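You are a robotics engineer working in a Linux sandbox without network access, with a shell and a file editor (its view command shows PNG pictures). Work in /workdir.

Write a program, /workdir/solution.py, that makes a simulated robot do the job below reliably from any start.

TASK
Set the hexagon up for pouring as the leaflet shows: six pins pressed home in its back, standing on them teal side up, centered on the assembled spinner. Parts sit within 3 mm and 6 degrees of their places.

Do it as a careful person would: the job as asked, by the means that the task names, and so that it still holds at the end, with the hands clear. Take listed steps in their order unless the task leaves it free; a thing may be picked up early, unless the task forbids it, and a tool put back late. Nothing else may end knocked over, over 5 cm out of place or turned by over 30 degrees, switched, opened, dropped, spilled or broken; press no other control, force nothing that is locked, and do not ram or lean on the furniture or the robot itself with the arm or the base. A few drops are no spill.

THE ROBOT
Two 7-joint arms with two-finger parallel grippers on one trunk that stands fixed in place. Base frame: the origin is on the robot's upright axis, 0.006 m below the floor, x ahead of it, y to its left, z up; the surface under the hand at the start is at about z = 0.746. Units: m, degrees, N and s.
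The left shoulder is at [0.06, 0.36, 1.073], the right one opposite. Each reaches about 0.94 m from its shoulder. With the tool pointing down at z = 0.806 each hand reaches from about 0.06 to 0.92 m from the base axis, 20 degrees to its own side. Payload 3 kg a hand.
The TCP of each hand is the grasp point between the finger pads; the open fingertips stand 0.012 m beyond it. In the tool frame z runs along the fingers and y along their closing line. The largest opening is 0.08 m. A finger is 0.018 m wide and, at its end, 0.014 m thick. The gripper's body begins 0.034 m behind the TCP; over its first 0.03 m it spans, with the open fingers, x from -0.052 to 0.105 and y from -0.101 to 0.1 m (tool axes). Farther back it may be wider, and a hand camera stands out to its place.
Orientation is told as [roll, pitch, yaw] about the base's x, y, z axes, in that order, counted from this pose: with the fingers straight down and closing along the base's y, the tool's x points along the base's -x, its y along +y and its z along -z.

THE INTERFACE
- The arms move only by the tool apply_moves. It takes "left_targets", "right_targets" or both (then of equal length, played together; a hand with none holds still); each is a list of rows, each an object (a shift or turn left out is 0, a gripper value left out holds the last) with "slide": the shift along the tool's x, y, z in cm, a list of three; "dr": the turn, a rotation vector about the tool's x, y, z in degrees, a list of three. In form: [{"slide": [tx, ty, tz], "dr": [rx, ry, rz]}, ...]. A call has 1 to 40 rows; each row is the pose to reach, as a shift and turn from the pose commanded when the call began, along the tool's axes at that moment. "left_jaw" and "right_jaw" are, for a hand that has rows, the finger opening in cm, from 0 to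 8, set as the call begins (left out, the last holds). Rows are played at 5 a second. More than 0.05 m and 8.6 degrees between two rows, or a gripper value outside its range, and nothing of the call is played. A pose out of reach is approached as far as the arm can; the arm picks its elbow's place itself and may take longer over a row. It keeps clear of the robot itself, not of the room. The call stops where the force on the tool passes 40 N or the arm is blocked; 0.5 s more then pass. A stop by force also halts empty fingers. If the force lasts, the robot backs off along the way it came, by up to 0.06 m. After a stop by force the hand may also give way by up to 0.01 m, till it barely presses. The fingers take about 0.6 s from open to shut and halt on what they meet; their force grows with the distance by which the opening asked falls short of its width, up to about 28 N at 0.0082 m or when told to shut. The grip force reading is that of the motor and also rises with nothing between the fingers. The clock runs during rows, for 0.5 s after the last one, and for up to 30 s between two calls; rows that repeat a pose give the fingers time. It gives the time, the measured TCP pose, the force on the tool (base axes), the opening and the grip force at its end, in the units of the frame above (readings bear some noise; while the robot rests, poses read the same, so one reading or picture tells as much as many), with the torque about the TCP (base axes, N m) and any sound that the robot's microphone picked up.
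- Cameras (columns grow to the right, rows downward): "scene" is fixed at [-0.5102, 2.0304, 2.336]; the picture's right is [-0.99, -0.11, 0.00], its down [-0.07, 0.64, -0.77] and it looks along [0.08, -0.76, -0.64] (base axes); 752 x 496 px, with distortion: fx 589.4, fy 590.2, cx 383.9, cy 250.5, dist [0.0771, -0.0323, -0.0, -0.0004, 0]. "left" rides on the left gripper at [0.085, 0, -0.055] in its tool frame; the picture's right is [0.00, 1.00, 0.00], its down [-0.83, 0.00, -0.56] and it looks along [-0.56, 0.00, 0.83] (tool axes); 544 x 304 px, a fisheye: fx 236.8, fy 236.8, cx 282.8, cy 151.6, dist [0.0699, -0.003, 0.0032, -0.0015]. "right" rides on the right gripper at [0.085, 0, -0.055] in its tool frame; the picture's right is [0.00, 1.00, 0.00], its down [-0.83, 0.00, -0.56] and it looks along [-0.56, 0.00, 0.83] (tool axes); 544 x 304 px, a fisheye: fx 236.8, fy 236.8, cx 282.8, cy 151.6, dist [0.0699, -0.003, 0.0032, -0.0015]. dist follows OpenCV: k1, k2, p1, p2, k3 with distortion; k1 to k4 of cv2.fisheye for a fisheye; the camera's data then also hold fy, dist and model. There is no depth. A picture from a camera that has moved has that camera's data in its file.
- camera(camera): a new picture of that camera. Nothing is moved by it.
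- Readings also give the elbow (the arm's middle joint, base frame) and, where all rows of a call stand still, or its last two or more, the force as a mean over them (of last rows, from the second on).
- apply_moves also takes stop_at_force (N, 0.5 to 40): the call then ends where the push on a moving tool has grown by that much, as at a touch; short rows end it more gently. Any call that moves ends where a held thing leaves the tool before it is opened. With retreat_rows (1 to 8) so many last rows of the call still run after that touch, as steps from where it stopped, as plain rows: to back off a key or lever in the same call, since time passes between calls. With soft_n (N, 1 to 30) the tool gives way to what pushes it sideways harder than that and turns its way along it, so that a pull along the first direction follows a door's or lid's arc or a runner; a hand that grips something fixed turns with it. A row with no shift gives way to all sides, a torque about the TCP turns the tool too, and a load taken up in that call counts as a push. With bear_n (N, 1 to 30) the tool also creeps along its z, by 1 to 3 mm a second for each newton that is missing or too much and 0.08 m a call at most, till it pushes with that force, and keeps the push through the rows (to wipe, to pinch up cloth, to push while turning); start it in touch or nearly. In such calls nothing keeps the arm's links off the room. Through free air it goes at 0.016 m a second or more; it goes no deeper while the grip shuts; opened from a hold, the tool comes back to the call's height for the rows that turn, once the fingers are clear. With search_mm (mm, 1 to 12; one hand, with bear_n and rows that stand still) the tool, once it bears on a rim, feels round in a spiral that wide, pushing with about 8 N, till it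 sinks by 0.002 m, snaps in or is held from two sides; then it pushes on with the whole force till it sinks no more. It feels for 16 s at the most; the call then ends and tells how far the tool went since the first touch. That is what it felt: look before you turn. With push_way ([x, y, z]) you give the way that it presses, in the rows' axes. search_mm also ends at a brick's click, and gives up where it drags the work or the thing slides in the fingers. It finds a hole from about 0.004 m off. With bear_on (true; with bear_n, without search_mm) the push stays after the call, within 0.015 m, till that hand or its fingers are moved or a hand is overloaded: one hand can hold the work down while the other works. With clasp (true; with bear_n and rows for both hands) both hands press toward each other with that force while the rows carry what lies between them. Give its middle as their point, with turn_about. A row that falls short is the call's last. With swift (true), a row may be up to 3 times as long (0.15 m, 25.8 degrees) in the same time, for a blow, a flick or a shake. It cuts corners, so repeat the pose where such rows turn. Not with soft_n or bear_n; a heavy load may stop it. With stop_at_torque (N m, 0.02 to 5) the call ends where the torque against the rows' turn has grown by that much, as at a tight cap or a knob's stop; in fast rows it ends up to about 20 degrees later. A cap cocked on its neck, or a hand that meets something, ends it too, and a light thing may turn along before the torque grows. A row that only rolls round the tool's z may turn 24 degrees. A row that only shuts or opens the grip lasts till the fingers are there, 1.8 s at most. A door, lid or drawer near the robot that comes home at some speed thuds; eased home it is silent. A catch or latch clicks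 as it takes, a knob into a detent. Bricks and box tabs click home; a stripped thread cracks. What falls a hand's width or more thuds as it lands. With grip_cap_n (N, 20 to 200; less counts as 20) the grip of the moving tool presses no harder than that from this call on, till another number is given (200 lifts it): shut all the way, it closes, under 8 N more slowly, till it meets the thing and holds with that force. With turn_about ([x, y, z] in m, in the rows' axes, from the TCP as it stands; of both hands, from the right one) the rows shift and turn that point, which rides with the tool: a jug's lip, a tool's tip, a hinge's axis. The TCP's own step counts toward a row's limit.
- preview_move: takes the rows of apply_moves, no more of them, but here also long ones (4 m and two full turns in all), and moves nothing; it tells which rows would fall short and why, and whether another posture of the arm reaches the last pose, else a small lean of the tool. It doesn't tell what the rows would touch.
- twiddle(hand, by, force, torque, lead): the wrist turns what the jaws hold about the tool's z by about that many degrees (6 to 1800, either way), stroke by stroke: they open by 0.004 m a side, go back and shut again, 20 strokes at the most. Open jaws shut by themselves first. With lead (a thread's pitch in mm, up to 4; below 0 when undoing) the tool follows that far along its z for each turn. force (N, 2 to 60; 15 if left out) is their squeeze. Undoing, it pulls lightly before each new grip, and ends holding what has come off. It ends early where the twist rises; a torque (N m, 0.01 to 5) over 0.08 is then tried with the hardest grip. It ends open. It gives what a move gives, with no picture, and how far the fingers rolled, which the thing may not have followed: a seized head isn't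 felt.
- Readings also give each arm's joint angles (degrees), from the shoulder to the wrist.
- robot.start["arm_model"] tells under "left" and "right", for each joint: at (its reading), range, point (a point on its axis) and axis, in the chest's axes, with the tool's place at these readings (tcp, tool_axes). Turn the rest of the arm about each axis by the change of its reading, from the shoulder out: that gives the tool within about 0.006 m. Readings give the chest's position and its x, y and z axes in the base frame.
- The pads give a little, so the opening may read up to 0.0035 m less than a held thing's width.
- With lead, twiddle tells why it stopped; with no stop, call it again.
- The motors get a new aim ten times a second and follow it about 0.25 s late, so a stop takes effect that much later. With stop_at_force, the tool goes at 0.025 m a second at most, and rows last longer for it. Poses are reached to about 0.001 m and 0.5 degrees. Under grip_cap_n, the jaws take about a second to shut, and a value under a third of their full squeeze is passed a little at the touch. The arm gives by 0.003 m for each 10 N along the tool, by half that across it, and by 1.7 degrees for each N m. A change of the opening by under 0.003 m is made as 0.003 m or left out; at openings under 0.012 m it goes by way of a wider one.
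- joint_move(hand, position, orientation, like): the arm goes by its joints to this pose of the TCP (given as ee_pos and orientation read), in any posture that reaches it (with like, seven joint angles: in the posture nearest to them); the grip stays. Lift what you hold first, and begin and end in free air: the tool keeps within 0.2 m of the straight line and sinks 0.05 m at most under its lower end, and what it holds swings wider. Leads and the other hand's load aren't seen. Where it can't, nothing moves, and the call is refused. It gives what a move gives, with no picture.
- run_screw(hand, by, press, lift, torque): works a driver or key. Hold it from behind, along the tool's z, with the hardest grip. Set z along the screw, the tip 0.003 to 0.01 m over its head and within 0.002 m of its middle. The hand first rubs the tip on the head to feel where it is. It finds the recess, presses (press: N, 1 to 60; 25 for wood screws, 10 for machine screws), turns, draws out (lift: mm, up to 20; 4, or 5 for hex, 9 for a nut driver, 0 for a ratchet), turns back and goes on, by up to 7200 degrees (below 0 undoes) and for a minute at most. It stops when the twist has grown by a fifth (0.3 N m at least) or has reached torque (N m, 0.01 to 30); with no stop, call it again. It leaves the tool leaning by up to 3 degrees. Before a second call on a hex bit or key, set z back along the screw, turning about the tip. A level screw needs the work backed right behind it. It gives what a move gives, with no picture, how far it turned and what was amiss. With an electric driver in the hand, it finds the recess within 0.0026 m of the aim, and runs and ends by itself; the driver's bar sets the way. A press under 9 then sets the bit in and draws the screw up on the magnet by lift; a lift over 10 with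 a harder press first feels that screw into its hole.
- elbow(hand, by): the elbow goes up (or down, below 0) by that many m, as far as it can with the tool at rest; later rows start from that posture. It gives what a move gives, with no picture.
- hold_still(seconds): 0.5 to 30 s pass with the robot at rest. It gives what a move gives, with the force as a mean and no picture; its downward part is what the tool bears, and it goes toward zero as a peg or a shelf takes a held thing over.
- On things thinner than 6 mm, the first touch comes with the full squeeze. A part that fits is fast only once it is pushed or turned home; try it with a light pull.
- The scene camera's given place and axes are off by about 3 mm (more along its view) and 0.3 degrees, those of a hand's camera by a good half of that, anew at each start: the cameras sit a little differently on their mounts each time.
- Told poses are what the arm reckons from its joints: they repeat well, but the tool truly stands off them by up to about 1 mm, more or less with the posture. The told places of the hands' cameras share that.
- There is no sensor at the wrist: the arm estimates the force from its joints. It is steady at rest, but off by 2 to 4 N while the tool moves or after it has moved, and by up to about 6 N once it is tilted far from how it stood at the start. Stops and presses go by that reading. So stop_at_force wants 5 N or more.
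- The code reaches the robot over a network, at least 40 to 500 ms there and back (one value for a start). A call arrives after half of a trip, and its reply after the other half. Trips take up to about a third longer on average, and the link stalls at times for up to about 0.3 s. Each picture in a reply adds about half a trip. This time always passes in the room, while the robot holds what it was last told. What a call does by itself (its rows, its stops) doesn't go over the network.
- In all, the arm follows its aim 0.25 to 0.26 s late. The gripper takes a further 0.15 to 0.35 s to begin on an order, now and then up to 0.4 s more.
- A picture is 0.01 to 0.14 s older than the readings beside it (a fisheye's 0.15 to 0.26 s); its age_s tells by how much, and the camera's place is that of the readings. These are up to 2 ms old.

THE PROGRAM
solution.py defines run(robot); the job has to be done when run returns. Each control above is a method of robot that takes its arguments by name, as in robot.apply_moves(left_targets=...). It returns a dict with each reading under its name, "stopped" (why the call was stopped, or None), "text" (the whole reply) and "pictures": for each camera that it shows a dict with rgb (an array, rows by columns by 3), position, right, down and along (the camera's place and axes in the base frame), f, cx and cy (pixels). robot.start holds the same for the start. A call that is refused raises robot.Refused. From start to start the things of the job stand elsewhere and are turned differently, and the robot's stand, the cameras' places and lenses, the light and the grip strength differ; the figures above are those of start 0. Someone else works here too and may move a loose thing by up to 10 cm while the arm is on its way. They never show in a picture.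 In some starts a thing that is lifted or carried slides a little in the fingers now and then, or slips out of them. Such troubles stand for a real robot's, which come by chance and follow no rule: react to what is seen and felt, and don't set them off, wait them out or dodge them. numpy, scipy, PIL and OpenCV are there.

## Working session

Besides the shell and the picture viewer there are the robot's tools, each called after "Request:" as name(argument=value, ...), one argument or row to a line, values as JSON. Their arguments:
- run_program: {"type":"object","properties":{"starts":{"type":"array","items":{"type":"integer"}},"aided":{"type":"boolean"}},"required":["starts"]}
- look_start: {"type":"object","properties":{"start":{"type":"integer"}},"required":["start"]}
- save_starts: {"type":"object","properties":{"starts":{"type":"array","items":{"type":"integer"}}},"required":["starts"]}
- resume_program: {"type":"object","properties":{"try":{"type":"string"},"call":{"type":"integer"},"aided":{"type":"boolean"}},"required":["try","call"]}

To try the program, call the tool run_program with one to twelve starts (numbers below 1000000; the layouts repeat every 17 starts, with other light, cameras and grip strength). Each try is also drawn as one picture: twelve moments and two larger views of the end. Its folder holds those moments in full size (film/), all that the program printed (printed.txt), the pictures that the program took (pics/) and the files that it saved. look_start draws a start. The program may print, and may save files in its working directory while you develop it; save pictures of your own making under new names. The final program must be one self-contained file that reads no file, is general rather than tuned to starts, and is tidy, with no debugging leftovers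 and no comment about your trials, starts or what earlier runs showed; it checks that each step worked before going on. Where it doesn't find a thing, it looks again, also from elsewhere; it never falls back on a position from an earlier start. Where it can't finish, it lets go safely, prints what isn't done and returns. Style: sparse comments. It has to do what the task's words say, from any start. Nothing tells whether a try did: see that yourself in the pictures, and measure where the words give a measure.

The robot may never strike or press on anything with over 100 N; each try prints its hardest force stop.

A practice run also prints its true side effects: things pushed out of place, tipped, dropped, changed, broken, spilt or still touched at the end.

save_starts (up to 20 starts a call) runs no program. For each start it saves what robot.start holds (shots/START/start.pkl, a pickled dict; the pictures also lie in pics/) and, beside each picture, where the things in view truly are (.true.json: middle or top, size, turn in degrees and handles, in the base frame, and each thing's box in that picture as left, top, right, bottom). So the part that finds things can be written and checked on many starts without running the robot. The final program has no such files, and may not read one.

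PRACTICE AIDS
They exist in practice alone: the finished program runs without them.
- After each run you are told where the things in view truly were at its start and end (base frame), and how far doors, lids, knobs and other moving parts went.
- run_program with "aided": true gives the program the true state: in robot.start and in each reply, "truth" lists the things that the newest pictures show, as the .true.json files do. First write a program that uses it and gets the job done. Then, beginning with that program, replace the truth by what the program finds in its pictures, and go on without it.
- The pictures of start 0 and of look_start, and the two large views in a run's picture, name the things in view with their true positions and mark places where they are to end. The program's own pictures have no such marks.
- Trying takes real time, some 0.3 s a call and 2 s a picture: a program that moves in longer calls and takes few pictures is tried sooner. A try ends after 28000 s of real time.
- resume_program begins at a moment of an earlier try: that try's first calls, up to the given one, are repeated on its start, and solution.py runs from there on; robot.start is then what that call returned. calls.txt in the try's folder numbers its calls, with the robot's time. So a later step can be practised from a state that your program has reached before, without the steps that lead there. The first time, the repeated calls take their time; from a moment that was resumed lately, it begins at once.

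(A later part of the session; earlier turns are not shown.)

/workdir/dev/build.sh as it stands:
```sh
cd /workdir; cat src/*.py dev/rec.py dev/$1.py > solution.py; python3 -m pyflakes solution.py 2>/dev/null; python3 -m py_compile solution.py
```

```bash
cd /workdir && cat src/g_spinner.py src/h_stand.py src/i_run.py; cat dev/full.py dev/ex19.py dev/mk.sh
```

```text
# ---------------------------------------------------------------- the spinner

SEAT = {"disc": 47.2, "platter": 52.0}
LOOSELY = dict(rise=4, tilt=4)


def above_seat(bench, name, part):
    return (part.p[2] - bench.top) / MM - SEAT[name] * bench.scale


def knob_grips(disc):
    return [(disc.at((KNOB - 1.5) * UP), disc.R @ rpy(0, pitch, yaw), 0.1 * abs(pitch))
            for pitch in (0, -20, 20) for yaw in range(0, 360, 20)]


def rim_grips(platter):
    """Pinches across the rim, leaning by about as much as the platter sags in them."""
    grips = []
    for lean, bite, cost in ((9, 8.0, 0), (0, 6.5, 6)):
        for out in heading(np.arange(0, 360, 15)):
            along = turn(np.cross(UP, out), lean) @ -UP
            c = platter.at(out * (PLATTER_R - PLATTER_WALL / 2 - 0.5) + UP * PLATTER_RIM + along * bite)
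            for side in (1, -1):
                R = platter.R @ axes(along, side * np.cross(UP, out))
                grips.append((c - TIPS * R[:, 2], R, cost))
    return grips


def placing(held, R, c):
    """The pose, turned like R, in which a held part lies level with its middle at c."""
    R = levelling(R @ held.R[:, 2]) @ R
    return c - R @ held.p, R


def plan_transfer(bench, name, hands, grips, opening, target):
    """The hand, its grip and its turn at the target that have the most room, with little turning in between."""
    part, best = bench.parts[name], (-np.inf, None)
    spins = vec(0, 30, -30, 60, -60, 90, -90)
    for hand in hands:
        for p, R, cost in grips:
            first = bench.best_pose(hand, [(p, R)], opening, [name], enough=15)[1]
            first -= cost + 0.02 * abs(wrist_turn(hand, p, R)) + 10 * apart(p, SHOULDER[hand])
            if first + 15 > best[0]:
                poses = [placing(part.in_tool((p, R)), turn(UP, a) @ R, target) for a in spins]
                costs = [0.03 * abs(a) + 0.02 * abs(wrist_turn(hand, *pose)) + 10 * apart(pose[0], SHOULDER[hand])
                         for a, pose in zip(spins, poses)]
                end, second = bench.best_pose(hand, poses, opening, [name, "foot", "disc"], np.array(costs), enough=15)
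                if first + second > best[0]:
                    best = first + second, (hand, (p, R), end[1])
    if best[1] is None:
        raise Trouble(f"the {name} can't be got at")
    return best[1]


def look_at_held(bench, hand, held):
    """Measures how a part sits in the hand, where it may have sagged or slid; returns it in the room as well."""
    view = bench.rig.look(hand)
    expected, (p, R) = held.in_room(view.tool), view.tool
    best = expected.fitted([view], (8, 6, 4, 3, 2), **LOOSELY)
    for S in [turn(axis, sign * a) for a in (2.5, 6, 10, 15) for axis in R.T for sign in (1, -1)]:
        if best.share > 0.75:
            break
        best = max(best, expected.turned(S, p).fitted([view], (8, 6, 4, 3, 2), **LOOSELY), key=lambda part: part.share)
    log("in hand", np.round((best.p - expected.p) / MM, 1), round(tilt_of(best.R[:, 2]), 1), round(best.share, 2), bench.rig.opening(hand))
    if best.share < 0.5 or not bench.holds(hand):
        raise Trouble("the part is no longer held properly")
    return best.in_tool(view.tool), best


def seat(bench, name, hand, held, R, target):
    """Lines a held part up over its post and lowers it, a little to one side or another if it does not go on."""
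    over = target + 0.023 * UP
    for offset in [ORIGIN, *heading(vec(0, 180, 60, 240, 120, 300)) * 1.2 * MM, ORIGIN]:
        for _ in range(4):
            bench.go_exactly(hand, *placing(held, R, over + offset), step=0.01, about=held.p, rest=2)
            held, part = look_at_held(bench, hand, held)
            if norm(part.p - over - offset) < 1.5 * MM and tilt_of(part.R[:, 2]) < 1.2:
                break
        p, R = placing(held, R, target + offset)
        bench.go_exactly(hand, p + 0.021 * UP, R, step=0.005)
        bench.lower(hand, p + 0.009 * UP, force=6)
        held, part = look_at_held(bench, hand, held)
        log("entered?", offset / MM, np.round((part.p - target) / MM, 1), round(tilt_of(part.R[:, 2]), 1))
        if above_seat(bench, name, part) < 14:
            bench.lower(hand, p, force=6)
            return held
    raise Trouble(f"the {name} does not go on")


def press_hub(bench, name, hand):
    """Presses a part that sticks on its post down, with a fingertip on either side of the knob."""
    part = bench.parts[name]
    yaws, costs = yaws_of(hand, part.p)
    poses = [(part.p + TIPS * UP, down(yaw)) for yaw in yaws]
    pose = bench.best_pose(hand, poses, 0.04, [name, "disc", "foot"], 0.02 * costs, enough=15)[0]
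    if pose is None:
        raise Trouble(f"the {name} can't be pressed down")
    bench.fly(hand, pose[0] + 0.025 * UP, pose[1], 0.04, under=0)
    bench.lower(hand, pose[0] - (above_seat(bench, name, part) + 2) * MM * UP, force=10)
    bench.step_by(hand, 0.05 * UP, step=0.015, rest=0)
    bench.parts[name] = part.turned(levelling(part.R[:, 2]), part.p)
    bench.parts[name].p[2] = bench.top + SEAT[name] * MM * bench.scale


def mount(bench, name, base, grips_of, opening, widths):
    """Sets the disc on the foot's spindle, or the platter on the disc's knob."""
    def plan(hands):
        target = at_height(bench.parts[base].p, bench.top + SEAT[name] * MM * bench.scale)
        return target, *plan_transfer(bench, name, hands, grips_of(bench.parts[name]), opening, target)

    pressed = False
    for _ in range(6):
        part = bench.parts[name]
        on_post = apart(part.p, bench.parts[base].p) < 0.02
        hand = nearer_hand(part.p)
        if not on_post:
            hand = plan(HANDS)[1]
            bench.refind(base, hand, slant=0)
        part = bench.refind(name, hand, slant=14 * on_post, **LOOSELY if on_post or name == "platter" else {})[0]
        high, tilt = above_seat(bench, name, part), tilt_of(part.R[:, 2])
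        log("seated?", name, round(high, 1), round(tilt, 1), np.round((part.p - bench.parts[base].p) / MM, 1))
        if abs(high) < 2 and tilt < 2.5:
            for under in (bench.parts[base], bench.parts["foot"]):
                under.p = at_height(part.p, under.p[2])
            return
        if apart(part.p, bench.parts[base].p) < 0.02 and 0 < high < 14 and tilt < 8 and not pressed:
            press_hub(bench, name, hand)
            pressed = True
            continue
        target, hand, grip, R = plan([hand])
        bench.pick(hand, grip, opening, widths, name=name)
        held = part.in_tool(bench.rig.pose(hand))
        height = target[2] + 0.03
        bench.step_by(hand, UP * max(height - part.p[2], 0.02), step=0.008, rest=2)
        held, part = look_at_held(bench, hand, held)
        stops = [(bench.rig.aim[hand][1], part.p), (R, target)]
        bench.go(hand, [placing(held, Q, at_height(c, height)) for Q, c in stops], step=0.015, about=held.p, rest=0)
        held = seat(bench, name, hand, held, R, target)
        bench.parts[name] = held.in_room(bench.rig.pose(hand))
        bench.release(hand, opening)
        bench.step_by(hand, -0.03 * bench.rig.aim[hand][1][:, 2], step=0.015, rest=0)
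    raise Trouble(f"the {name} is not seated")


def mount_disc(bench):
    mount(bench, "disc", "foot", knob_grips, 0.046, (0.02, 0.03))


def mount_platter(bench):
    mount(bench, "platter", "disc", rim_grips, 0.014, (0.0015, 0.009))


# ---------------------------------------------------------------- standing the hexagon up

ACROSS, AHEAD = vec(0, -1, 0), vec(1, 0, 0)
HANDOVER_LEAN = 55
BITE, FINGER = 0.014, 0.014


def roll(bench, hand, x):
    """Rolls a hand that lies level until its x points that way, with the camera passing over the top."""
    p, R = bench.rig.aim[hand]
    side = np.cross(R[:, 2], UP)
    by = np.degrees(np.arctan2(x @ side, x[2]) - np.arctan2(R[:, 0] @ side, R[2, 0]))
    bench.follow(hand, [(p, turn(R[:, 2], a) @ R) for a in np.linspace(0, by, int(abs(by) / 6) + 2)[1:]])


def out_from_under(bench, panel):
    """How far the hexagon has to go sideways before it can rise past the platter."""
    platter = bench.parts["platter"]
    corners = panel.at(hexagon(APOTHEM))
    under = min(corners, key=lambda corner: apart(corner, platter.p))[2] < platter.p[2] - 0.005
    return under * unit(at_height(panel.p - platter.p, 0)) * max(0.0, 0.216 * bench.scale - apart(panel.p, platter.p))


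def lift_hexagon(bench):
    """The right hand lifts the hexagon; returns it in the tool's frame."""
    panel = bench.refind("hexagon", "right")[0]
    grips = pin_grips(panel)[::2]
    costs = 0.02 * wrist_turns("right", grips) + [10 * apart(p, SHOULDER["right"]) - 100 * p[2] for p, _ in grips]
    grip = bench.best_pose("right", grips, BY_PIN["opening"], ["hexagon"], costs, enough=8)[0]
    if grip is None:
        raise Trouble("the hexagon can't be got at")
    bench.pick("right", grip, name="hexagon", **BY_PIN)
    held, out = panel.in_tool(bench.rig.pose("right")), out_from_under(bench, panel)
    bench.go("right", [(grip[0] + d, grip[1]) for d in (0.006 * UP, 0.006 * UP + out, 0.09 * UP + out)], step=0.012, rest=0)
    return held


def turn_over(bench, held):
    """The left hand takes the edge of the hexagon, which hangs from the right one; returns its face in that hand."""
    rig, mm = bench.rig, MM * bench.scale
    middle, lean = vec(0.54, 0, bench.top + 0.19), turn(ACROSS, HANDOVER_LEAN)
    inside, level = held.at(-THICK / 2 * UP), axes(-UP, ACROSS)
    bench.go("right", [(middle - R @ inside, R) for R in (level, lean @ level)], step=0.02, about=inside, rest=2)
    bench.fly("left", middle - 0.16 * ACROSS, axes(ACROSS, UP), 0.05, rest=0)
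    roll(bench, "left", lean @ AHEAD)
    back = look_at_held(bench, "right", held)[1]
    way = max(BAR_WAYS @ back.R.T, key=lambda side: side @ ACROSS)
    log("hanging", np.round((back.at(-THICK / 2 * UP) - middle) / MM, 1), np.round(way @ lean, 3), np.round(back.R[:, 2] @ lean, 3))
    REC.tr("panel"), log(back.at(-THICK / 2 * UP))
    p, R = back.at(-THICK / 2 * UP) - way * (APOTHEM * mm - BITE + TIPS), axes(way, np.cross(back.R[:, 2], way))
    if norm(back.p - middle) > 0.035 or R[:, 0] @ lean @ AHEAD < 0.94:
        raise Trouble("the hexagon hangs askew")
    bench.go_exactly("left", p - 0.025 * way, R, step=0.02)
    if not bench.holds("right") or bench.lower("left", p) > 3 * MM:
        raise Trouble("the left hand can't get at the hexagon's edge")
    face = Part(SHAPES["face"], back.at(-THICK * UP), back.R @ np.diag([1, -1, -1]), bench.scale).in_tool(rig.pose("left"))
    if not 0.007 < bench.shut("left", lambda: set_down(bench, face), squeeze=0.004) < 0.02 or rig.snaps < 6:
        bench.release("left", 0.05)
        raise Trouble("the left hand did not get the hexagon's edge")
    snap("both")
    bench.release("right", BY_PIN["opening"])
    del bench.parts["hexagon"]
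    p, R = rig.aim["right"]
    bench.step_by("right", -0.03 * R[:, 2], step=0.01, rest=0)
    bench.go("right", [(p + 0.12 * ACROSS - 0.08 * R[:, 2], R), (middle + 0.22 * ACROSS + 0.14 * UP, down(0))], rest=0)
    bench.park("right")
    roll(bench, "left", -AHEAD)
    snap("rolled")
    return face


def measure_face(bench, face):
    """Looks with the right hand at how the hexagon sits in the left one."""
    expected, views = face.in_room(bench.rig.pose("left")), []
    for d in (-0.035, 0.025):
        bench.go("right", [eye(expected.p + d * AHEAD, 0.21, 0, 0)], jaw=0.08, rest=2)
        views.append(bench.rig.look("right"))
    bench.park("right")
    guesses = [expected, Plan(views, expected.p[2]).search(expected.shape, bench.scale)]
    seen = max((guess.fitted(views, (10, 7, 5, 3, 2), rise=5, tilt=5) for guess in guesses), key=lambda part: part.share)
    log("face in hand", np.round((seen.p - expected.p) / MM, 1), np.round(seen.R[:, 2], 3), round(wrap(bearing(seen.R[:, 0]), 60), 1), round(seen.share, 2))
    REC.tr("panel"), log(seen.at(-THICK / 2 * UP))
    if seen.share < 0.55 or not bench.holds("left"):
        raise Trouble("the hexagon is not in the left hand")
    return seen.in_tool(bench.rig.pose("left"))


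def setting_down(bench, face, way):
    """The left hand's poses: with the far pins on the platter, with the near edge on its lower finger, and clear."""
    platter, mm = bench.parts["platter"], MM * bench.scale
    axis = np.cross(UP, way)
    p, R = placing(face, axes(way, -axis), platter.p + (THICK + STILT) * mm * UP)
    stood = face.in_room((p, R))
    pivot = platter.p + way * (((stood.at(HOLE_PLACES) - platter.p) @ way).max() + 5.8 * mm)
    near = face.R @ BAR_WAYS[(BAR_WAYS @ face.R[2]).argmin()]
    edge = (APOTHEM * mm + near @ face.p) / near[2]
    contact = vec(0, -0.025 * np.sign(R[2, 1]), edge)
    S, steep = turn(axis, 15), turn(axis, 45) @ R
    drop = (TIPS - edge + FINGER) * np.sqrt(0.5) + 1.5 * MM - STILT * mm
    q = at_height(p + edge * R[:, 2] - 5 * MM * way, platter.p[2] + STILT * mm + max(drop, 0)) - steep @ contact
    return [(pivot + S @ (p - pivot), S @ R), (q, steep), (q - (max(drop, 0) + 1.5 * MM) * way, steep)], contact


def set_down(bench, face):
    """The gripper is too wide to lay the hexagon level: it tips it on to its far pins, then lets it slide off a finger."""
    rig, platter = bench.rig, bench.parts["platter"]

    def room(plan):
        gap = bench.hand_clearance(plan[0], 0.05, ["platter", "disc", "foot", "face"]).min()
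        return min(gap, 10) + 100 * all(in_reach("left", *pose) for pose in plan[0])

    ways = heading(bearing(platter.p - SHOULDER["left"]) - vec(50, 35, 65, 20, 80))
    ((p, R), tipped, clear), contact = max((setting_down(bench, face, way) for way in ways), key=room)
    bench.work_with("left")
    if face.in_room(rig.aim["left"]).R[2, 2] < 0.9:
        roll(bench, "left", -AHEAD)
    bench.go("left", [(p + 0.06 * UP, R)], step=0.02, rest=0)
    bench.go_exactly("left", p + 0.012 * UP, R, step=0.01)
    bench.lower("left", p - 2 * MM * UP)
    bench.parts["face"] = Part(face.shape, platter.p + (THICK + STILT) * MM * bench.scale * UP,
                               face.in_room(placing(face, R, ORIGIN)).R, bench.scale)
    snap("tilted")
    bench.release("left", 0.028)
    rig.grip("left", 0.05)
    snap("50")
    bench.go("left", [tipped], step=0.005, about=contact)
    snap("tipped")
    bench.go("left", [clear], step=0.003)
    bench.step_by("left", -0.04 * clear[1][:, 2], step=0.006, rest=0)
    bench.step_by("left", 0.06 * UP, rest=0)
    snap("away")


def nudge(bench, face, off):
    """Pushes on one of the hexagon's sides with shut fingertips, to take out most of the offset."""
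    sides = sorted(BAR_WAYS @ face.R.T, key=lambda side: -side @ off)
    for side in unit(np.array(sides[:2]) * vec(1, 1, 0)):
        p = face.p + side * (APOTHEM * MM * bench.scale + 9.3 * MM)
        poses = [(p, axes(-UP, sign * side)) for sign in (-1, 1)]
        for hand in (nearer_hand(p), other(nearer_hand(p))):
            costs = np.array([0.01 * abs(wrist_turn(hand, *pose)) for pose in poses])
            pose = bench.best_pose(hand, [(q + 0.005 * side, R) for q, R in poses], 0, ["face"], costs, enough=10)[0]
            if pose:
                bench.work_with(hand)
                bench.fly(hand, pose[0] + 0.025 * UP, pose[1], jaw=0, under=0)
                bench.go_exactly(hand, *pose, step=0.008)
                bench.lower(hand, p - side * (side @ off))
                bench.step_by(hand, 0.006 * side, step=0.004, rest=0)
                bench.step_by(hand, 0.04 * UP, step=0.02, rest=0)
                face.p = face.p - side * (side @ off)
                return
    raise Trouble("the hexagon's side can't be got at")


def clasping(face, way, gap):
    """Poses with both hands' fingers so far from two opposite sides of the hexagon; way is in its own frame."""
    return {hand: (face.at(SIDE[hand] * APOTHEM * way) + face.R @ (SIDE[hand] * way * (9.6 * MM + gap) - 3 * MM * UP),
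                   face.R @ axes(-UP, SIDE[hand] * way)) for hand in HANDS}


def clasp_on_to_platter(bench, face):
    """Carries a hexagon that has fallen teal side up between both hands."""
    def poses(places, gap):
        return {hand: [clasping(place, way, gap)[hand] for place in places] for hand in HANDS}

    def raised(part, by):
        return part.varied(np.r_[by * UP, 0, 0, 0, 0])

    def both(places, gap, step):
        if rig.play({h: rig.route(h, path, step) + path[-1:] for h, path in poses(places, gap).items()}, dict.fromkeys(HANDS, 0.03)):
            raise Trouble("the hands can't get round the hexagon")

    rig, platter, options = bench.rig, bench.parts["platter"], []
    level = face.turned(levelling(face.R[:, 2]), face.p)
    goal = Part(face.shape, platter.p + (THICK + STILT) * MM * bench.scale * UP, level.R, bench.scale)
    for way in BAR_WAYS:
        room = min(bench.best_pose(hand, [pose], 0.03, ["face"], enough=8)[1]
                   for hand, path in poses([face, goal], 0.005).items() for pose in path)
        options.append((room - 20 * (face.R @ way) @ ACROSS - 20 * abs(face.R[2] @ way), way))
    score, way = max(options, key=lambda option: option[0])
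    if score < 0:
        raise Trouble("the fallen hexagon can't be got at")
    bench.clear_hands()
    both([raised(face, 0.1), raised(face, 0.03)], 0.005, 0.03)
    both([face], 0.005, 0.006)
    both([face], 0, 0.002)
    out = out_from_under(bench, face)
    stops = [face, raised(face, 0.005)] + [raised(face, 0.005).varied(np.r_[out, 0, 0, 0, 0])]
    stops += [raised(stops[-1], goal.p[2] + 0.03 - face.p[2] + 0.1 * np.sin(np.radians(tilt_of(face.R[:, 2]))))]
    stops += [stops[-1].turned(levelling(face.R[:, 2]), stops[-1].p), raised(goal, 0.03), goal]
    places = [face] * 5
    for a, b in zip(stops, stops[1:]):
        change = np.r_[b.p - a.p, Rotation.from_matrix(b.R @ a.R.T).as_rotvec(degrees=True), 0]
        count = int(max(norm(change[:3]) / 0.015, norm(change[3:]) / 4)) + 1
        places += [a.varied(change * (i + 1) / count) for i in range(count)]
    log("clasp", len(places))
    stopped = rig.play(poses(places + [goal] * 2, 0), clasp=True, bear_n=8)
    log(rig.reply["text"])
    snap("clasped")
    bench.parts["face"] = goal
    both([goal], 0.006, 0.003)
    both([raised(goal, 0.05)], 0.006, 0.02)


def centre_hexagon(bench):
    for _ in range(8):
        platter = bench.parts["platter"]
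        face, views = bench.refind("face", nearer_hand(bench.parts["face"].p), slant=0, **LOOSELY)
        for view in views:
            view.blind |= cv2.dilate(view.teal.astype(np.uint8), np.ones((5, 5), np.uint8)) > 0
        rim = Part(SHAPES["rim"], platter.at(PLATTER_RIM * UP), platter.R, bench.scale).fitted(views, scale=0.004)
        if rim.share < 0.8:
            rim = Plan(views, rim.p[2]).search(rim.shape, bench.scale).fitted(views, scale=0.004)
        if rim.share > 0.7:
            platter.p = at_height(rim.p, platter.p[2])
        off = at_height(face.p - platter.p, 0)
        high = (face.p[2] - platter.p[2]) / MM - (THICK + STILT) * bench.scale
        log("centred?", np.round(off / MM, 1), round(high, 1), round(tilt_of(face.R[:, 2]), 1), round(face.share, 2), "rim", round(rim.share, 2), platter.p)
        REC.tr("panel"), REC.tr("platter")
        level = abs(high) < 3 and tilt_of(face.R[:, 2]) < 2.5
        if norm(off) < 1.3 * MM:
            if not level:
                raise Trouble("the hexagon does not stand level on its pins")
            return
        if norm(off) < 0.012 or (level and norm(off) < 0.018):
            nudge(bench, face, off)
        else:
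            clasp_on_to_platter(bench, face)
    raise Trouble("the hexagon is not centred")


def find_fallen(bench):
    """Finds a hexagon that has left the hands: by its teal face, or else by the pins in its back."""
    views, z, board = bench.overview(), bench.top + 0.04, bench.parts["board"]
    patches = []
    for view in views:
        grid = board.at(np.mgrid[-560:561:8, -290:260:8, 40:41].reshape(3, -1).T)
        uv = view.project(grid)
        solid = cv2.erode(view.teal.astype(np.uint8), np.ones((19, 19), np.uint8))
        patches.append(grid[view.sees(uv) & (sample(solid, uv[None])[0] > 0)])
    name, points = "face", max(patches, key=len)
    log("teal", [len(p) for p in patches])
    if len(points) < 80:
        name, points = "hexagon", np.array([c for view in views for c in red_spots(view, z) if board.local(c)[1] < 215])
    if not len(points):
        raise Trouble("the hexagon is not to be seen")
    near = np.linalg.norm(points[:, None] - points, axis=2) < 0.2
    c = points[near[near.sum(1).argmax()]].mean(0)
    log("fallen", name, c), REC.tr("panel"), REC.tr("platter")
    bench.parts = {key: part for key, part in bench.parts.items() if key not in ("hexagon", "face")}
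    bench.parts[name] = Part(SHAPES[name], c, np.eye(3), bench.scale)
    bench.refind(name, nearer_hand(c), slant=0, **LOOSELY)


def stand_hexagon(bench):
    if bench.setbacks:
        find_fallen(bench)
    if "hexagon" in bench.parts:
        if bench.rig.snaps < 6:
            set_pins(bench)
        if bench.setbacks:
            mount_platter(bench)
        face = turn_over(bench, lift_hexagon(bench))
        set_down(bench, measure_face(bench, face))
    centre_hexagon(bench)


# ---------------------------------------------------------------- the job

STEPS = {Bench.survey: "finding the parts", set_pins: "pressing the six pins home",
         mount_disc: "setting the disc on the foot", mount_platter: "setting the platter on the disc",
         stand_hexagon: "standing the hexagon on the platter's middle"}


def work(bench, todo):
    while todo and bench.setbacks < 10:
        try:
            todo[0](bench)
            bench.setbacks = 0
            checkpoint(bench, todo[0].__name__)
            todo.pop(0)
        except (Trouble, bench.rig.robot.Refused) as trouble:
            print(f"While {STEPS[todo[0]]}: {trouble}")
            log("TROUBLE", trouble)
            bench.setbacks += 1
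            bench.clear_hands()
            checkpoint(bench, f"trouble{REC.n}")


def run(robot):
    bench, todo = Bench(robot), list(STEPS)
    work(bench, todo)
    bench.clear_hands()
    if todo:
        print("Not done: " + "; ".join(STEPS[step] for step in todo))

_run=run
def run(robot):
    global REC
    REC=Recorder(robot)
    try: _run(REC)
    except Exception: log(_tb.format_exc())
    log('END')

def SLIP(hand):
    return PLAN[hand].pop(0) if PLAN.get(hand) else None
def run(robot):
    global REC,SNAP,LIMIT
    REC=Recorder(robot); bench=Bench(REC); restore(bench,BLOB); LIMIT=MAXCALLS
    try:
        work(bench,list(STEPS)[FIRST:]); bench.clear_hands()
    except Exception: log(_tb.format_exc())
# usage: sh dev/mk.sh exN STATEFILE
cd /workdir; sh dev/build.sh $1; echo "BLOB='$(base64 -w0 $2)'" >> solution.py
```

```bash
cd /workdir && sh dev/build.sh full && nproc && free -g && df -h /workdir | tail -1
```

```text
2
               total        used        free      shared  buff/cache   available
Mem:               3           0           3           0           0           3
Swap:              0           0           0
/dev/vda        252G  2.4G   79G   3% /
```

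Request:
run_program(
  starts=[43,44,45,46,47,48,49,50,54,55,56,59],
  aided=true,
)

```text
start 43: the program ran to its end; ended at 1341 s after 541 calls; force stops 0; side effects: none; picture: runs/031_start43/film.png
truly, at the start (base frame, m): spinner foot middle [0.734, 0.122, 0.773], turned 175.0 degrees; small turntable disc middle [0.558, 0.147, 0.774], turned -21.0 degrees; round drip platter middle [0.741, 0.32, 0.774], turned -96.0 degrees; small hexagon panel middle [0.717, -0.235, 0.762], turned 14.0 degrees; jumbo pin middle [0.568, 0.016, 0.76], turned -26.0 degrees; jumbo pin middle [0.69, -0.045, 0.76], turned -30.0 degrees; jumbo pin middle [0.482, -0.16, 0.758], turned -169.0 degrees; jumbo pin middle [0.553, -0.232, 0.76], turned -179.0 degrees; jumbo pin middle [0.496, -0.25, 0.76], turned -119.0 degrees; jumbo pin middle [0.562, -0.276, 0.76], turned -165.0 degrees; spinner kit board middle [0.674, 0.038, 0.76], turned -96.0 degrees
truly, at the end (base frame, m): spinner foot middle [0.735, 0.123, 0.773], turned 175.0 degrees; round drip platter middle [0.736, 0.123, 0.806], turned -98.0 degrees; small hexagon panel middle [0.736, 0.123, 0.828], turned 81.0 degrees; jumbo pin middle [0.724, 0.044, 0.815], turned 72.0 degrees; jumbo pin middle [0.662, 0.094, 0.816], turned 37.0 degrees
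While pressing the six pins home: the left hand was stopped: stopped in row 9 (left hand): the held thing left the tool; the commanded pose is now the measured one
While setting the platter on the disc: the left hand was stopped: stopped in row 10 (left hand): the held thing left the tool; the commanded pose is now the measured one

start 44: the program ran to its end; ended at 1180 s after 534 calls; force stops 1, the hardest at 40 N; side effects: none; picture: runs/031_start44/film.png
truly, at the start (base frame, m): spinner foot middle [0.687, 0.17, 0.776], turned -5.0 degrees; small turntable disc middle [0.503, 0.355, 0.776], turned -78.0 degrees; round drip platter middle [0.605, 0.522, 0.777], turned -78.0 degrees; small hexagon panel middle [0.759, -0.093, 0.764], turned -1.0 degrees; jumbo pin middle [0.553, 0.143, 0.763], turned -137.0 degrees; jumbo pin middle [0.616, 0.048, 0.763], turned 2.0 degrees; jumbo pin middle [0.507, -0.011, 0.756], turned 166.0 degrees; jumbo pin middle [0.599, -0.045, 0.763], turned -80.0 degrees; jumbo pin middle [0.606, -0.097, 0.763], turned -171.0 degrees; jumbo pin middle [0.563, -0.169, 0.763], turned -13.0 degrees; spinner kit board middle [0.628, 0.234, 0.763], turned -78.0 degrees
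truly, at the end (base frame, m): spinner foot middle [0.687, 0.17, 0.776], turned -5.0 degrees; small turntable disc middle [0.504, 0.355, 0.776], turned -78.0 degrees; round drip platter middle [0.605, 0.522, 0.777], turned -78.0 degrees; small hexagon panel middle [0.761, -0.091, 0.764], turned -1.0 degrees; jumbo pin middle [0.626, 0.036, 0.763], turned -4.0 degrees; jumbo pin middle [0.723, -0.022, 0.776], turned 73.0 degrees; jumbo pin middle [0.548, 0.123, 0.763], turned 174.0 degrees; jumbo pin middle [0.625, -0.028, 0.763], turned -39.0 degrees; jumbo pin middle [0.682, -0.09, 0.777], turned 49.0 degrees; jumbo pin middle [0.618, 0.162, 0.763], turned -175.0 degrees
While pressing the six pins home: no empty hole can be got at
While pressing the six pins home: no empty hole can be got at
While pressing the six pins home: no empty hole can be got at
While pressing the six pins home: something is in the way of the fingers
While pressing the six pins home: no empty hole can be got at
While pressing the six pins home: no empty hole can be got at
While pressing the six pins home: no empty hole can be got at
While pressing the six pins home: no empty hole can be got at
While pressing the six pins home: no empty hole can be got at
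While pressing the six pins home: no empty hole can be got at
Not done: pressing the six pins home; setting the disc on the foot; setting the platter on the disc; standing the hexagon on the platter's middle

start 45: the program ran to its end; ended at 971 s after 522 calls; force stops 0; side effects: none; picture: runs/031_start45/film.png
truly, at the start (base frame, m): spinner foot middle [0.54, -0.068, 0.769], turned 79.0 degrees; small turntable disc middle [0.435, 0.127, 0.77], turned -84.0 degrees; round drip platter middle [0.56, 0.292, 0.77], turned -84.0 degrees; small hexagon panel middle [0.612, -0.271, 0.757], turned -84.0 degrees; jumbo pin middle [0.38, -0.136, 0.753], turned -178.0 degrees; jumbo pin middle [0.451, -0.223, 0.764], turned 96.0 degrees; jumbo pin middle [0.426, -0.242, 0.755], turned -90.0 degrees; jumbo pin middle [0.499, -0.262, 0.755], turned -101.0 degrees; jumbo pin middle [0.488, -0.34, 0.755], turned 76.0 degrees; jumbo pin middle [0.565, -0.391, 0.755], turned -86.0 degrees; spinner kit board middle [0.552, -0.012, 0.756], turned -84.0 degrees
truly, at the end (base frame, m): spinner foot middle [0.541, -0.068, 0.769], turned 79.0 degrees; round drip platter middle [0.542, -0.067, 0.803], turned -82.0 degrees; small hexagon panel middle [0.543, -0.067, 0.825], turned -180.0 degrees; jumbo pin middle [0.565, -0.156, 0.808], turned -4.0 degrees; jumbo pin middle [0.459, -0.067, 0.814], turned 27.0 degrees; jumbo pin middle [0.585, -0.14, 0.814], turned 56.0 degrees; rumpled yellow t-shirt middle [0.674, 0.549, 0.777], its own corners (two of the hem, then the upper outer ends) [[0.669, 0.628, 0.743], [0.685, 0.557, 0.743], [0.586, 0.495, 0.742], [0.753, 0.61, 0.742]], the middle of its top edge [0.668, 0.466, 0.746], 19%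 lying open

start 46: the program ran to its end; ended at 1052 s after 484 calls; force stops 0; side effects: none; picture: runs/031_start46/film.png
truly, at the start (base frame, m): spinner foot middle [0.672, -0.059, 0.775], turned -119.0 degrees; small turntable disc middle [0.511, 0.006, 0.776], turned 93.0 degrees; round drip platter middle [0.72, 0.276, 0.776], turned -98.0 degrees; small hexagon panel middle [0.648, -0.383, 0.763], turned 85.0 degrees; jumbo pin middle [0.479, 0.142, 0.759], turned 71.0 degrees; jumbo pin middle [0.657, -0.238, 0.761], turned 20.0 degrees; jumbo pin middle [0.514, -0.242, 0.761], turned 14.0 degrees; jumbo pin middle [0.524, -0.273, 0.761], turned 81.0 degrees; jumbo pin middle [0.473, -0.33, 0.77], turned 82.0 degrees; jumbo pin middle [0.449, -0.322, 0.761], turned -152.0 degrees; spinner kit board middle [0.64, -0.025, 0.761], turned -98.0 degrees
truly, at the end (base frame, m): spinner foot middle [0.672, -0.059, 0.775], turned -119.0 degrees; round drip platter middle [0.673, -0.058, 0.81], turned -98.0 degrees; small hexagon panel middle [0.672, -0.059, 0.833], turned 6.0 degrees; jumbo pin middle [0.638, -0.137, 0.821], turned -164.0 degrees; jumbo pin middle [0.587, -0.068, 0.821], turned 88.0 degrees

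start 47: the program ran to its end; ended at 13 s after 9 calls; force stops 0; side effects: none; picture: runs/031_start47/film.png
truly, at the start (base frame, m): spinner foot middle [0.632, 0.137, 0.77], turned -84.0 degrees; small turntable disc middle [0.506, 0.333, 0.771], turned -84.0 degrees; round drip platter middle [0.634, 0.502, 0.771], turned -84.0 degrees; small hexagon panel middle [0.732, -0.051, 0.758], turned -1.0 degrees; jumbo pin middle [0.447, 0.085, 0.748], turned -156.0 degrees; jumbo pin middle [0.519, 0.052, 0.756], turned -7.0 degrees; jumbo pin middle [0.485, -0.061, 0.756], turned -15.0 degrees; jumbo pin middle [0.502, -0.106, 0.756], turned -33.0 degrees; jumbo pin middle [0.537, -0.144, 0.765], turned 96.0 degrees; jumbo pin middle [0.571, -0.164, 0.756], turned -60.0 degrees; spinner kit board middle [0.626, 0.191, 0.756], turned -84.0 degrees
truly, at the end (base frame, m): spinner foot middle [0.632, 0.137, 0.77], turned -84.0 degrees; small turntable disc middle [0.506, 0.333, 0.771], turned -84.0 degrees; round drip platter middle [0.634, 0.502, 0.771], turned -84.0 degrees; small hexagon panel middle [0.732, -0.051, 0.758], turned -1.0 degrees; jumbo pin middle [0.447, 0.085, 0.748], turned -156.0 degrees; jumbo pin middle [0.519, 0.052, 0.756], turned -7.0 degrees; jumbo pin middle [0.485, -0.061, 0.756], turned -15.0 degrees; jumbo pin middle [0.502, -0.106, 0.756], turned -33.0 degrees; jumbo pin middle [0.537, -0.144, 0.765], turned 96.0 degrees; jumbo pin middle [0.571, -0.164, 0.756], turned -60.0 degrees; spinner kit board middle [0.626, 0.191, 0.756], turned -84.0 degrees; spinner leaflet middle [1.001, 0.204, 0.874], turned -71.0 degrees
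While finding the parts: the board is not to be seen

start 48: the program ran to its end; ended at 871 s after 464 calls; force stops 0; side effects: none; picture: runs/031_start48/film.png
truly, at the start (base frame, m): spinner foot middle [0.684, 0.138, 0.763], turned -83.0 degrees; small turntable disc middle [0.521, 0.066, 0.763], turned -38.0 degrees; round drip platter middle [0.649, 0.431, 0.764], turned -83.0 degrees; small hexagon panel middle [0.789, -0.162, 0.751], turned 15.0 degrees; jumbo pin middle [0.726, 0.022, 0.749], turned -14.0 degrees; jumbo pin middle [0.507, -0.074, 0.747], turned -162.0 degrees; jumbo pin middle [0.555, -0.112, 0.757], turned 97.0 degrees; jumbo pin middle [0.601, -0.14, 0.749], turned -109.0 degrees; jumbo pin middle [0.55, -0.229, 0.749], turned 172.0 degrees; jumbo pin middle [0.612, -0.248, 0.749], turned -84.0 degrees; spinner kit board middle [0.646, 0.133, 0.749], turned -83.0 degrees
truly, at the end (base frame, m): spinner foot middle [0.684, 0.138, 0.763], turned -83.0 degrees; round drip platter middle [0.685, 0.139, 0.796], turned -82.0 degrees; small hexagon panel middle [0.686, 0.139, 0.818], turned 81.0 degrees; jumbo pin middle [0.673, 0.058, 0.806], turned 90.0 degrees; jumbo pin middle [0.609, 0.11, 0.806], turned 46.0 degrees

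start 49: the program ran to its end; ended at 505 s after 389 calls; force stops 0; side effects: none; picture: runs/031_start49/film.png
truly, at the start (base frame, m): spinner foot middle [0.575, 0.201, 0.771], turned 11.0 degrees; small turntable disc middle [0.4, 0.29, 0.772], turned -84.0 degrees; round drip platter middle [0.519, 0.45, 0.772], turned -84.0 degrees; small hexagon panel middle [0.569, -0.066, 0.759], turned 31.0 degrees; jumbo pin middle [0.314, 0.208, 0.75], turned -107.0 degrees; jumbo pin middle [0.387, 0.133, 0.758], turned 26.0 degrees; jumbo pin middle [0.406, -0.111, 0.758], turned 7.0 degrees; jumbo pin middle [0.396, -0.143, 0.758], turned 67.0 degrees; jumbo pin middle [0.414, -0.189, 0.758], turned 153.0 degrees; jumbo pin middle [0.491, -0.252, 0.758], turned 113.0 degrees; spinner kit board middle [0.514, 0.156, 0.758], turned -84.0 degrees
truly, at the end (base frame, m): spinner foot middle [0.575, 0.201, 0.771], turned 11.0 degrees; small turntable disc middle [0.4, 0.29, 0.772], turned -84.0 degrees; round drip platter middle [0.519, 0.45, 0.772], turned -84.0 degrees; small hexagon panel middle [0.571, -0.064, 0.759], turned 31.0 degrees; jumbo pin middle [0.315, 0.211, 0.75], turned -98.0 degrees; jumbo pin middle [0.641, -0.023, 0.772], turned 29.0 degrees; jumbo pin middle [0.406, -0.111, 0.758], turned 7.0 degrees; jumbo pin middle [0.396, -0.143, 0.758], turned 67.0 degrees; jumbo pin middle [0.415, -0.189, 0.758], turned 153.0 degrees; jumbo pin middle [0.57, 0.017, 0.771], turned 104.0 degrees; spinner kit board middle [0.515, 0.157, 0.758], turned -84.0 degrees
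While pressing the six pins home: the left hand was stopped: out of reach
While pressing the six pins home: the left hand can't get out of the way
While pressing the six pins home: the left hand can't get out of the way
While pressing the six pins home: the left hand can't get out of the way
While pressing the six pins home: the left hand can't get out of the way
While pressing the six pins home: the left hand can't get out of the way
While pressing the six pins home: the left hand can't get out of the way
While pressing the six pins home: the left hand can't get out of the way
While pressing the six pins home: the left hand can't get out of the way
While pressing the six pins home: the left hand can't get out of the way
Not done: pressing the six pins home; setting the disc on the foot; setting the platter on the disc; standing the hexagon on the platter's middle

start 50: the program ran to its end; ended at 1033 s after 548 calls; force stops 0; side effects: none; picture: runs/031_start50/film.png
truly, at the start (base frame, m): spinner foot middle [0.37, 0.121, 0.767], turned 108.0 degrees; small turntable disc middle [0.345, 0.302, 0.768], turned -74.0 degrees; round drip platter middle [0.437, 0.484, 0.768], turned -74.0 degrees; small hexagon panel middle [0.667, -0.035, 0.755], turned 18.0 degrees; jumbo pin middle [0.324, 0.199, 0.754], turned 104.0 degrees; jumbo pin middle [0.495, 0.099, 0.754], turned -97.0 degrees; jumbo pin middle [0.399, -0.072, 0.754], turned -156.0 degrees; jumbo pin middle [0.482, -0.083, 0.754], turned -132.0 degrees; jumbo pin middle [0.454, -0.145, 0.762], turned 106.0 degrees; jumbo pin middle [0.551, -0.189, 0.754], turned -45.0 degrees; spinner kit board middle [0.483, 0.188, 0.754], turned -74.0 degrees; spinner leaflet middle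 [0.843, 0.297, 0.872], turned -72.0 degrees
truly, at the end (base frame, m): spinner foot middle [0.37, 0.121, 0.767], turned 108.0 degrees; round drip platter middle [0.371, 0.122, 0.801], turned -132.0 degrees; small hexagon panel middle [0.371, 0.12, 0.823], turned 63.0 degrees; jumbo pin middle [0.415, 0.051, 0.811], turned 10.0 degrees; rumpled yellow t-shirt middle [0.518, 0.783, 0.776], its own corners (two of the hem, then the upper outer ends) [[0.499, 0.86, 0.741], [0.527, 0.793, 0.741], [0.442, 0.713, 0.741], [0.585, 0.857, 0.741]], the middle of its top edge [0.527, 0.7, 0.744], 19% lying open
While pressing the six pins home: the pin did not go into its hole
While standing the hexagon on the platter's middle: the right hand was stopped: stopped in row 11 (right hand): the held thing left the tool; the commanded pose is now the measured one

start 54: the program ran to its end; ended at 1559 s after 800 calls; force stops 0; side effects: spin pin5 is still touched; picture: runs/031_start54/film.png
truly, at the start (base frame, m): spinner foot middle [0.544, 0.206, 0.77], turned -99.0 degrees; small turntable disc middle [0.336, 0.246, 0.77], turned -170.0 degrees; round drip platter middle [0.452, 0.485, 0.771], turned -76.0 degrees; small hexagon panel middle [0.628, -0.011, 0.758], turned -44.0 degrees; jumbo pin middle [0.435, 0.129, 0.756], turned -124.0 degrees; jumbo pin middle [0.463, -0.026, 0.756], turned -44.0 degrees; jumbo pin middle [0.403, -0.076, 0.756], turned -157.0 degrees; jumbo pin middle [0.436, -0.102, 0.764], turned 104.0 degrees; jumbo pin middle [0.405, -0.129, 0.756], turned 97.0 degrees; jumbo pin middle [0.403, -0.23, 0.748], turned -166.0 degrees; spinner leaflet middle [0.858, 0.2, 0.875], turned -78.0 degrees; spinner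 kit board middle [0.486, 0.189, 0.756], turned -76.0 degrees
truly, at the end (base frame, m): spinner foot middle [0.544, 0.206, 0.77], turned -99.0 degrees; small turntable disc middle [0.337, 0.246, 0.77], turned -170.0 degrees; round drip platter middle [0.452, 0.485, 0.771], turned -76.0 degrees; small hexagon panel middle [0.607, -0.078, 0.758], turned -16.0 degrees; jumbo pin middle [0.434, 0.13, 0.756], turned 154.0 degrees; jumbo pin middle [0.588, 0.002, 0.77], turned 107.0 degrees; jumbo pin middle [0.403, -0.075, 0.756], turned 122.0 degrees; jumbo pin middle [0.437, -0.102, 0.764], turned 104.0 degrees; jumbo pin middle [0.666, -0.021, 0.77], turned 67.0 degrees; jumbo pin middle [0.485, 0.011, 0.826], turned 92.0 degrees; spinner kit board middle [0.487, 0.19, 0.756], turned -76.0 degrees; spinner leaflet middle [0.858, 0.2, 0.875], turned -78.0 degrees
While pressing the six pins home: not all six pins are home

start 55: the program ran to its end; ended at 1117 s after 538 calls; force stops 0; side effects: none; picture: runs/031_start55/film.png
truly, at the start (base frame, m): spinner foot middle [0.649, 0.105, 0.759], turned 49.0 degrees; small turntable disc middle [0.507, 0.264, 0.76], turned -79.0 degrees; round drip platter middle [0.614, 0.436, 0.76], turned -79.0 degrees; small hexagon panel middle [0.765, -0.15, 0.747], turned -54.0 degrees; jumbo pin middle [0.505, -0.019, 0.746], turned -176.0 degrees; jumbo pin middle [0.595, -0.054, 0.746], turned 130.0 degrees; jumbo pin middle [0.529, -0.119, 0.746], turned -155.0 degrees; jumbo pin middle [0.595, -0.138, 0.746], turned 166.0 degrees; jumbo pin middle [0.555, -0.175, 0.746], turned -29.0 degrees; jumbo pin middle [0.632, -0.227, 0.746], turned -93.0 degrees; spinner kit board middle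 [0.634, 0.138, 0.746], turned -79.0 degrees
truly, at the end (base frame, m): spinner foot middle [0.65, 0.106, 0.759], turned 50.0 degrees; round drip platter middle [0.651, 0.106, 0.793], turned -81.0 degrees; small hexagon panel middle [0.652, 0.105, 0.815], turned -164.0 degrees; jumbo pin middle [0.632, 0.025, 0.803], turned 93.0 degrees; jumbo pin middle [0.573, 0.082, 0.803], turned 95.0 degrees; rumpled yellow t-shirt middle [0.709, 0.692, 0.768], its own corners (two of the hem, then the upper outer ends) [[0.697, 0.771, 0.733], [0.719, 0.701, 0.733], [0.626, 0.631, 0.733], [0.782, 0.76, 0.733]], the middle of its top edge [0.71, 0.609, 0.736], 19% lying open

start 56: the program ran to its end; ended at 881 s after 424 calls; force stops 0; side effects: none; picture: runs/031_start56/film.png
truly, at the start (base frame, m): spinner foot middle [0.582, 0.101, 0.763], turned 99.0 degrees; small turntable disc middle [0.378, 0.204, 0.764], turned 114.0 degrees; round drip platter middle [0.511, 0.439, 0.764], turned -79.0 degrees; small hexagon panel middle [0.623, -0.153, 0.751], turned -78.0 degrees; jumbo pin middle [0.49, -0.036, 0.749], turned -77.0 degrees; jumbo pin middle [0.45, -0.083, 0.758], turned 101.0 degrees; jumbo pin middle [0.458, -0.121, 0.758], turned 101.0 degrees; jumbo pin middle [0.496, -0.129, 0.749], turned 159.0 degrees; jumbo pin middle [0.502, -0.245, 0.749], turned -14.0 degrees; jumbo pin middle [0.451, -0.285, 0.749], turned 131.0 degrees; spinner kit board middle [0.531, 0.136, 0.749], turned -79.0 degrees; spinner leaflet middle [0.892, 0.246, 0.868], turned -63.0 degrees
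truly, at the end (base frame, m): spinner foot middle [0.582, 0.101, 0.763], turned 99.0 degrees; round drip platter middle [0.583, 0.101, 0.797], turned -112.0 degrees; small hexagon panel middle [0.584, 0.102, 0.82], turned -166.0 degrees; jumbo pin middle [0.503, 0.082, 0.808], turned 36.0 degrees; jumbo pin middle [0.642, 0.041, 0.807], turned 64.0 degrees; jumbo pin middle [0.56, 0.021, 0.807], turned 78.0 degrees; rumpled yellow t-shirt middle [0.594, 0.709, 0.771], its own corners (two of the hem, then the upper outer ends) [[0.579, 0.787, 0.736], [0.603, 0.718, 0.737], [0.513, 0.645, 0.736], [0.665, 0.779, 0.736]], the middle of its top edge [0.597, 0.626, 0.74], 19% lying open

start 59: the program ran to its end; ended at 1094 s after 577 calls; force stops 0; side effects: none; picture: runs/031_start59/film.png
truly, at the start (base frame, m): spinner foot middle [0.526, -0.118, 0.759], turned 129.0 degrees; small turntable disc middle [0.503, 0.055, 0.76], turned -100.0 degrees; round drip platter middle [0.668, 0.178, 0.76], turned -100.0 degrees; small hexagon panel middle [0.616, -0.409, 0.747], turned -157.0 degrees; jumbo pin middle [0.429, -0.019, 0.746], turned 167.0 degrees; jumbo pin middle [0.472, -0.29, 0.746], turned -60.0 degrees; jumbo pin middle [0.439, -0.328, 0.746], turned -160.0 degrees; jumbo pin middle [0.391, -0.351, 0.746], turned 158.0 degrees; jumbo pin middle [0.368, -0.406, 0.746], turned -54.0 degrees; jumbo pin middle [0.419, -0.484, 0.746], turned -109.0 degrees; spinner kit board middle [0.577, -0.111, 0.746], turned -100.0 degrees
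truly, at the end (base frame, m): spinner foot middle [0.526, -0.118, 0.759], turned 129.0 degrees; small turntable disc middle [0.527, -0.118, 0.783], turned -101.0 degrees; round drip platter middle [0.527, -0.118, 0.793], turned -98.0 degrees; small hexagon panel middle [0.528, -0.119, 0.817], turned -125.0 degrees; jumbo pin middle [0.48, -0.187, 0.804], turned 63.0 degrees; jumbo pin middle [0.444, -0.111, 0.805], turned 19.0 degrees; jumbo pin middle [0.563, -0.195, 0.805], turned 56.0 degrees; jumbo pin middle [0.611, -0.126, 0.804], turned 50.0 degrees; jumbo pin middle [0.492, -0.043, 0.804], turned -57.0 degrees
While pressing the six pins home: the pin is not in the left hand
```

```bash
cd /workdir; cat runs/031_start47/log.txt; cat dev/lib.py; cat dev/pics.py dev/show.py dev/jq.py
```

```text
[8 8s] TROUBLE the board is not to be seen
[9 13s] Traceback (most recent call last):
  File "solution.py", line 1937, in work
    todo[0](bench)
    ~~~~~~~^^^^^^^
  File "solution.py", line 1019, in survey
    self.find_parts(views, rise=2)
    ~~~~~~~~~~~~~~~^^^^^^^^^^^^^^^
  File "solution.py", line 1006, in find_parts
    raise Trouble(f"the {name} is not to be seen")
<run_path>.Trouble: the board is not to be seen

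During handling of the above exception, another exception occurred:

Traceback (most recent call last):
  File "solution.py", line 2031, in run
    try: _run(REC)
         ~~~~^^^^^
  File "solution.py", line 1951, in run
    work(bench, todo)
    ~~~~^^^^^^^^^^^^^
  File "solution.py", line 1945, in work
    bench.clear_hands()
    ~~~~~~~~~~~~~~~~~^^
  File "solution.py", line 953, in clear_hands
    self.let_go(hand, right_here=attempt > 1)
    ~~~~~~~~~~~^^^^^^^^^^^^^^^^^^^^^^^^^^^^^^
  File "solution.py", line 943, in let_go
    if self.hand_clearance([(p, R)], 0.08)[0] < 90 or apart(p, self.rig.aim[other(hand)][0]) < 0.25:
       ~~~~~~~~~~~~~~~~~~~^^^^^^^^^^^^^^^^
  File "solution.py", line 812, in hand_clearance
    return self.clearance(np.array([p + points @ R.T for p, R in poses]), room, skip)
           ~~~~~~~~~~~~~~^^^^^^^^^^^^^^^^^^^^^^^^^^^^^^^^^^^^^^^^^^^^^^^^^^^^^^^^^^^^
  File "solution.py", line 808, in clearance
    return np.min([np.maximum(beside - room, 3 * over).min(-1) for beside, over in self.solids(P, skip)], 0)
                                                                                   ~~~~~~~~~~~^^^^^^^^^
  File "solution.py", line 781, in solids
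    board = self.parts["board"].local(P)
            ~~~~~~~~~~^^^^^^^^^
KeyError: 'board'

[9 13s] END
import sys,pickle,glob,os,time,json
for f in sorted(glob.glob('/workdir/src/*.py')): exec(compile(open(f).read(),f,'exec'))
def records(d):
    f=open(d+'/rec.pkl','rb'); out=[]
    while True:
        try: name,kw,r=pickle.load(f)
        except (EOFError,pickle.UnpicklingError): return out
        if isinstance(r,dict) and r.get('pictures'):
            for p in r['pictures'].values(): p['rgb']=cv2.imdecode(p['rgb'],1)
        out.append((name,kw,r))
def views(d,mount=None):
    out=[]; last=None
    for n,(name,kw,r) in enumerate(records(d)):
        if isinstance(r,dict) and 'left_ee_pos' in r: last=r
        if name=='camera' and kw['camera']!='scene':
            h=kw['camera']; v=View(r['pictures'][h],np.zeros(6) if mount is None else mount[h])
            v.hand=h; v.tool=(vec(*last[h+'_ee_pos']),rpy(*last[h+'_orientation'])); v.opening=last[h+'_opening']; v.truth=r.get('truth',[]); v.n=n
            if 'mask_fingers' in globals(): mask_fingers(v)
            out.append(v)
    return out
def truth(V,name):
    for v in V:
        for t in v.truth:
            if t['name'].endswith(name) and 'centre' in t: return t
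def save(f,im): cv2.imwrite(f,np.ascontiguousarray(np.clip(im,0,255).astype(np.uint8)[:,:,::-1]))
def mont(f,ims,cols):
    ims=[np.dstack([i]*3) if i.ndim==2 else i for i in ims]
    h=max(i.shape[0] for i in ims); w=max(i.shape[1] for i in ims); M=np.zeros((h*(-(-len(ims)//cols)),w*cols,3))
    for k,i in enumerate(ims): M[h*(k//cols):h*(k//cols)+i.shape[0],w*(k%cols):w*(k%cols)+i.shape[1]]=i
    save(f,M)
def crop(v,P,r=30,z=5,im=None):
    uv=v.project(P); a=(np.arange(2*r*z)+.5)/z-r; A,B=np.meshgrid(a+uv[0],a+uv[1])
    return cv2.remap(v.rgb if im is None else im.astype(np.float32),A.astype(np.float32),B.astype(np.float32),cv2.INTER_CUBIC)
np.set_printoptions(suppress=True,linewidth=200,precision=3)
def state(d,tag):
    s=pickle.load(open(f'{d}/state_{tag}.pkl','rb')); s['parts']={n:Part(SHAPES[v[0]],*v[1:]) for n,v in s['parts'].items()}; return s
def draw(v,parts,z=2):
    im=cv2.resize(v.rgb,None,fx=z,fy=z,interpolation=cv2.INTER_CUBIC)
    for P,col in zip(parts,[(255,0,0),(0,255,0),(255,255,0),(255,0,255)]):
        for u in v.project(P.edges()[0] if isinstance(P,Part) else P): cv2.circle(im,tuple(np.round((u+.5)*z-.5).astype(int).tolist()),1,col,-1)
    return im
def log(*a): print(*a)
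exec(open('/workdir/dev/lib.py').read())
R=records(sys.argv[1]); ims=[]
for n in map(int,sys.argv[2].split(',')):
    name,kw,r=R[n]; im=r['pictures'][kw['camera']]['rgb'].copy(); cv2.putText(im,str(n),(5,20),0,0.6,(255,255,0),1); ims.append(im)
mont('m.png',ims,int(sys.argv[3]) if len(sys.argv)>3 else 2)
import sys
exec(open('/workdir/dev/lib.py').read())
d=sys.argv[1]; R=records(d)
for rng in sys.argv[2:]:
    h={'l':'left','r':'right'}[rng[0]]; a,b=map(int,rng[1:].split('-'))
    for n in range(a,b+1):
        name,kw,r=R[n]
        if name=='camera': print(n,'camera',kw['camera']); continue
        if not isinstance(r,dict) or h+'_ee_pos' not in r: print(n,name,str(r)[:200]); continue
        T=kw.get(h+'_targets')
        print(n,len(T) if T else '-',np.round(T[-1]['slide'],2) if T else '',{k:round(v,2) for k,v in kw.items() if isinstance(v,(int,float)) and 'targets' not in k},r[h+'_ee_pos'],r[h+'_orientation'],'F',r[h+'_wrist_force'],'op',r[h+'_opening'],r[h+'_gripper_force'],(r['stopped'] or '')[:90], 'SNAP'*('snap' in r['text']))
    print()
exec(open('/workdir/dev/lib.py').read())
R=records(sys.argv[1])
for rng in sys.argv[2:]:
    h={'l':'left','r':'right'}[rng[0]]; a,b=map(int,rng[1:].split('-')); last=None
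    for n in range(a,b+1):
        name,kw,r=R[n]
        if isinstance(r,dict) and h+'_ee_pos' in r:
            q=vec(*r[h+'_joint angles'])
            msg=[l[l.find('('):][:110] for l in r['text'].split('\n') if 'out of reach' in l]
            if last is None or np.abs(q-last).max()>6 or msg: print(n,name[:5],len(kw.get(h+'_targets',[])),np.round(r[h+'_ee_pos'],2),np.round(r[h+'_orientation']).astype(int),np.round(q).astype(int),np.round(r[h+'_elbow'],2),*msg); last=q
    print()
```

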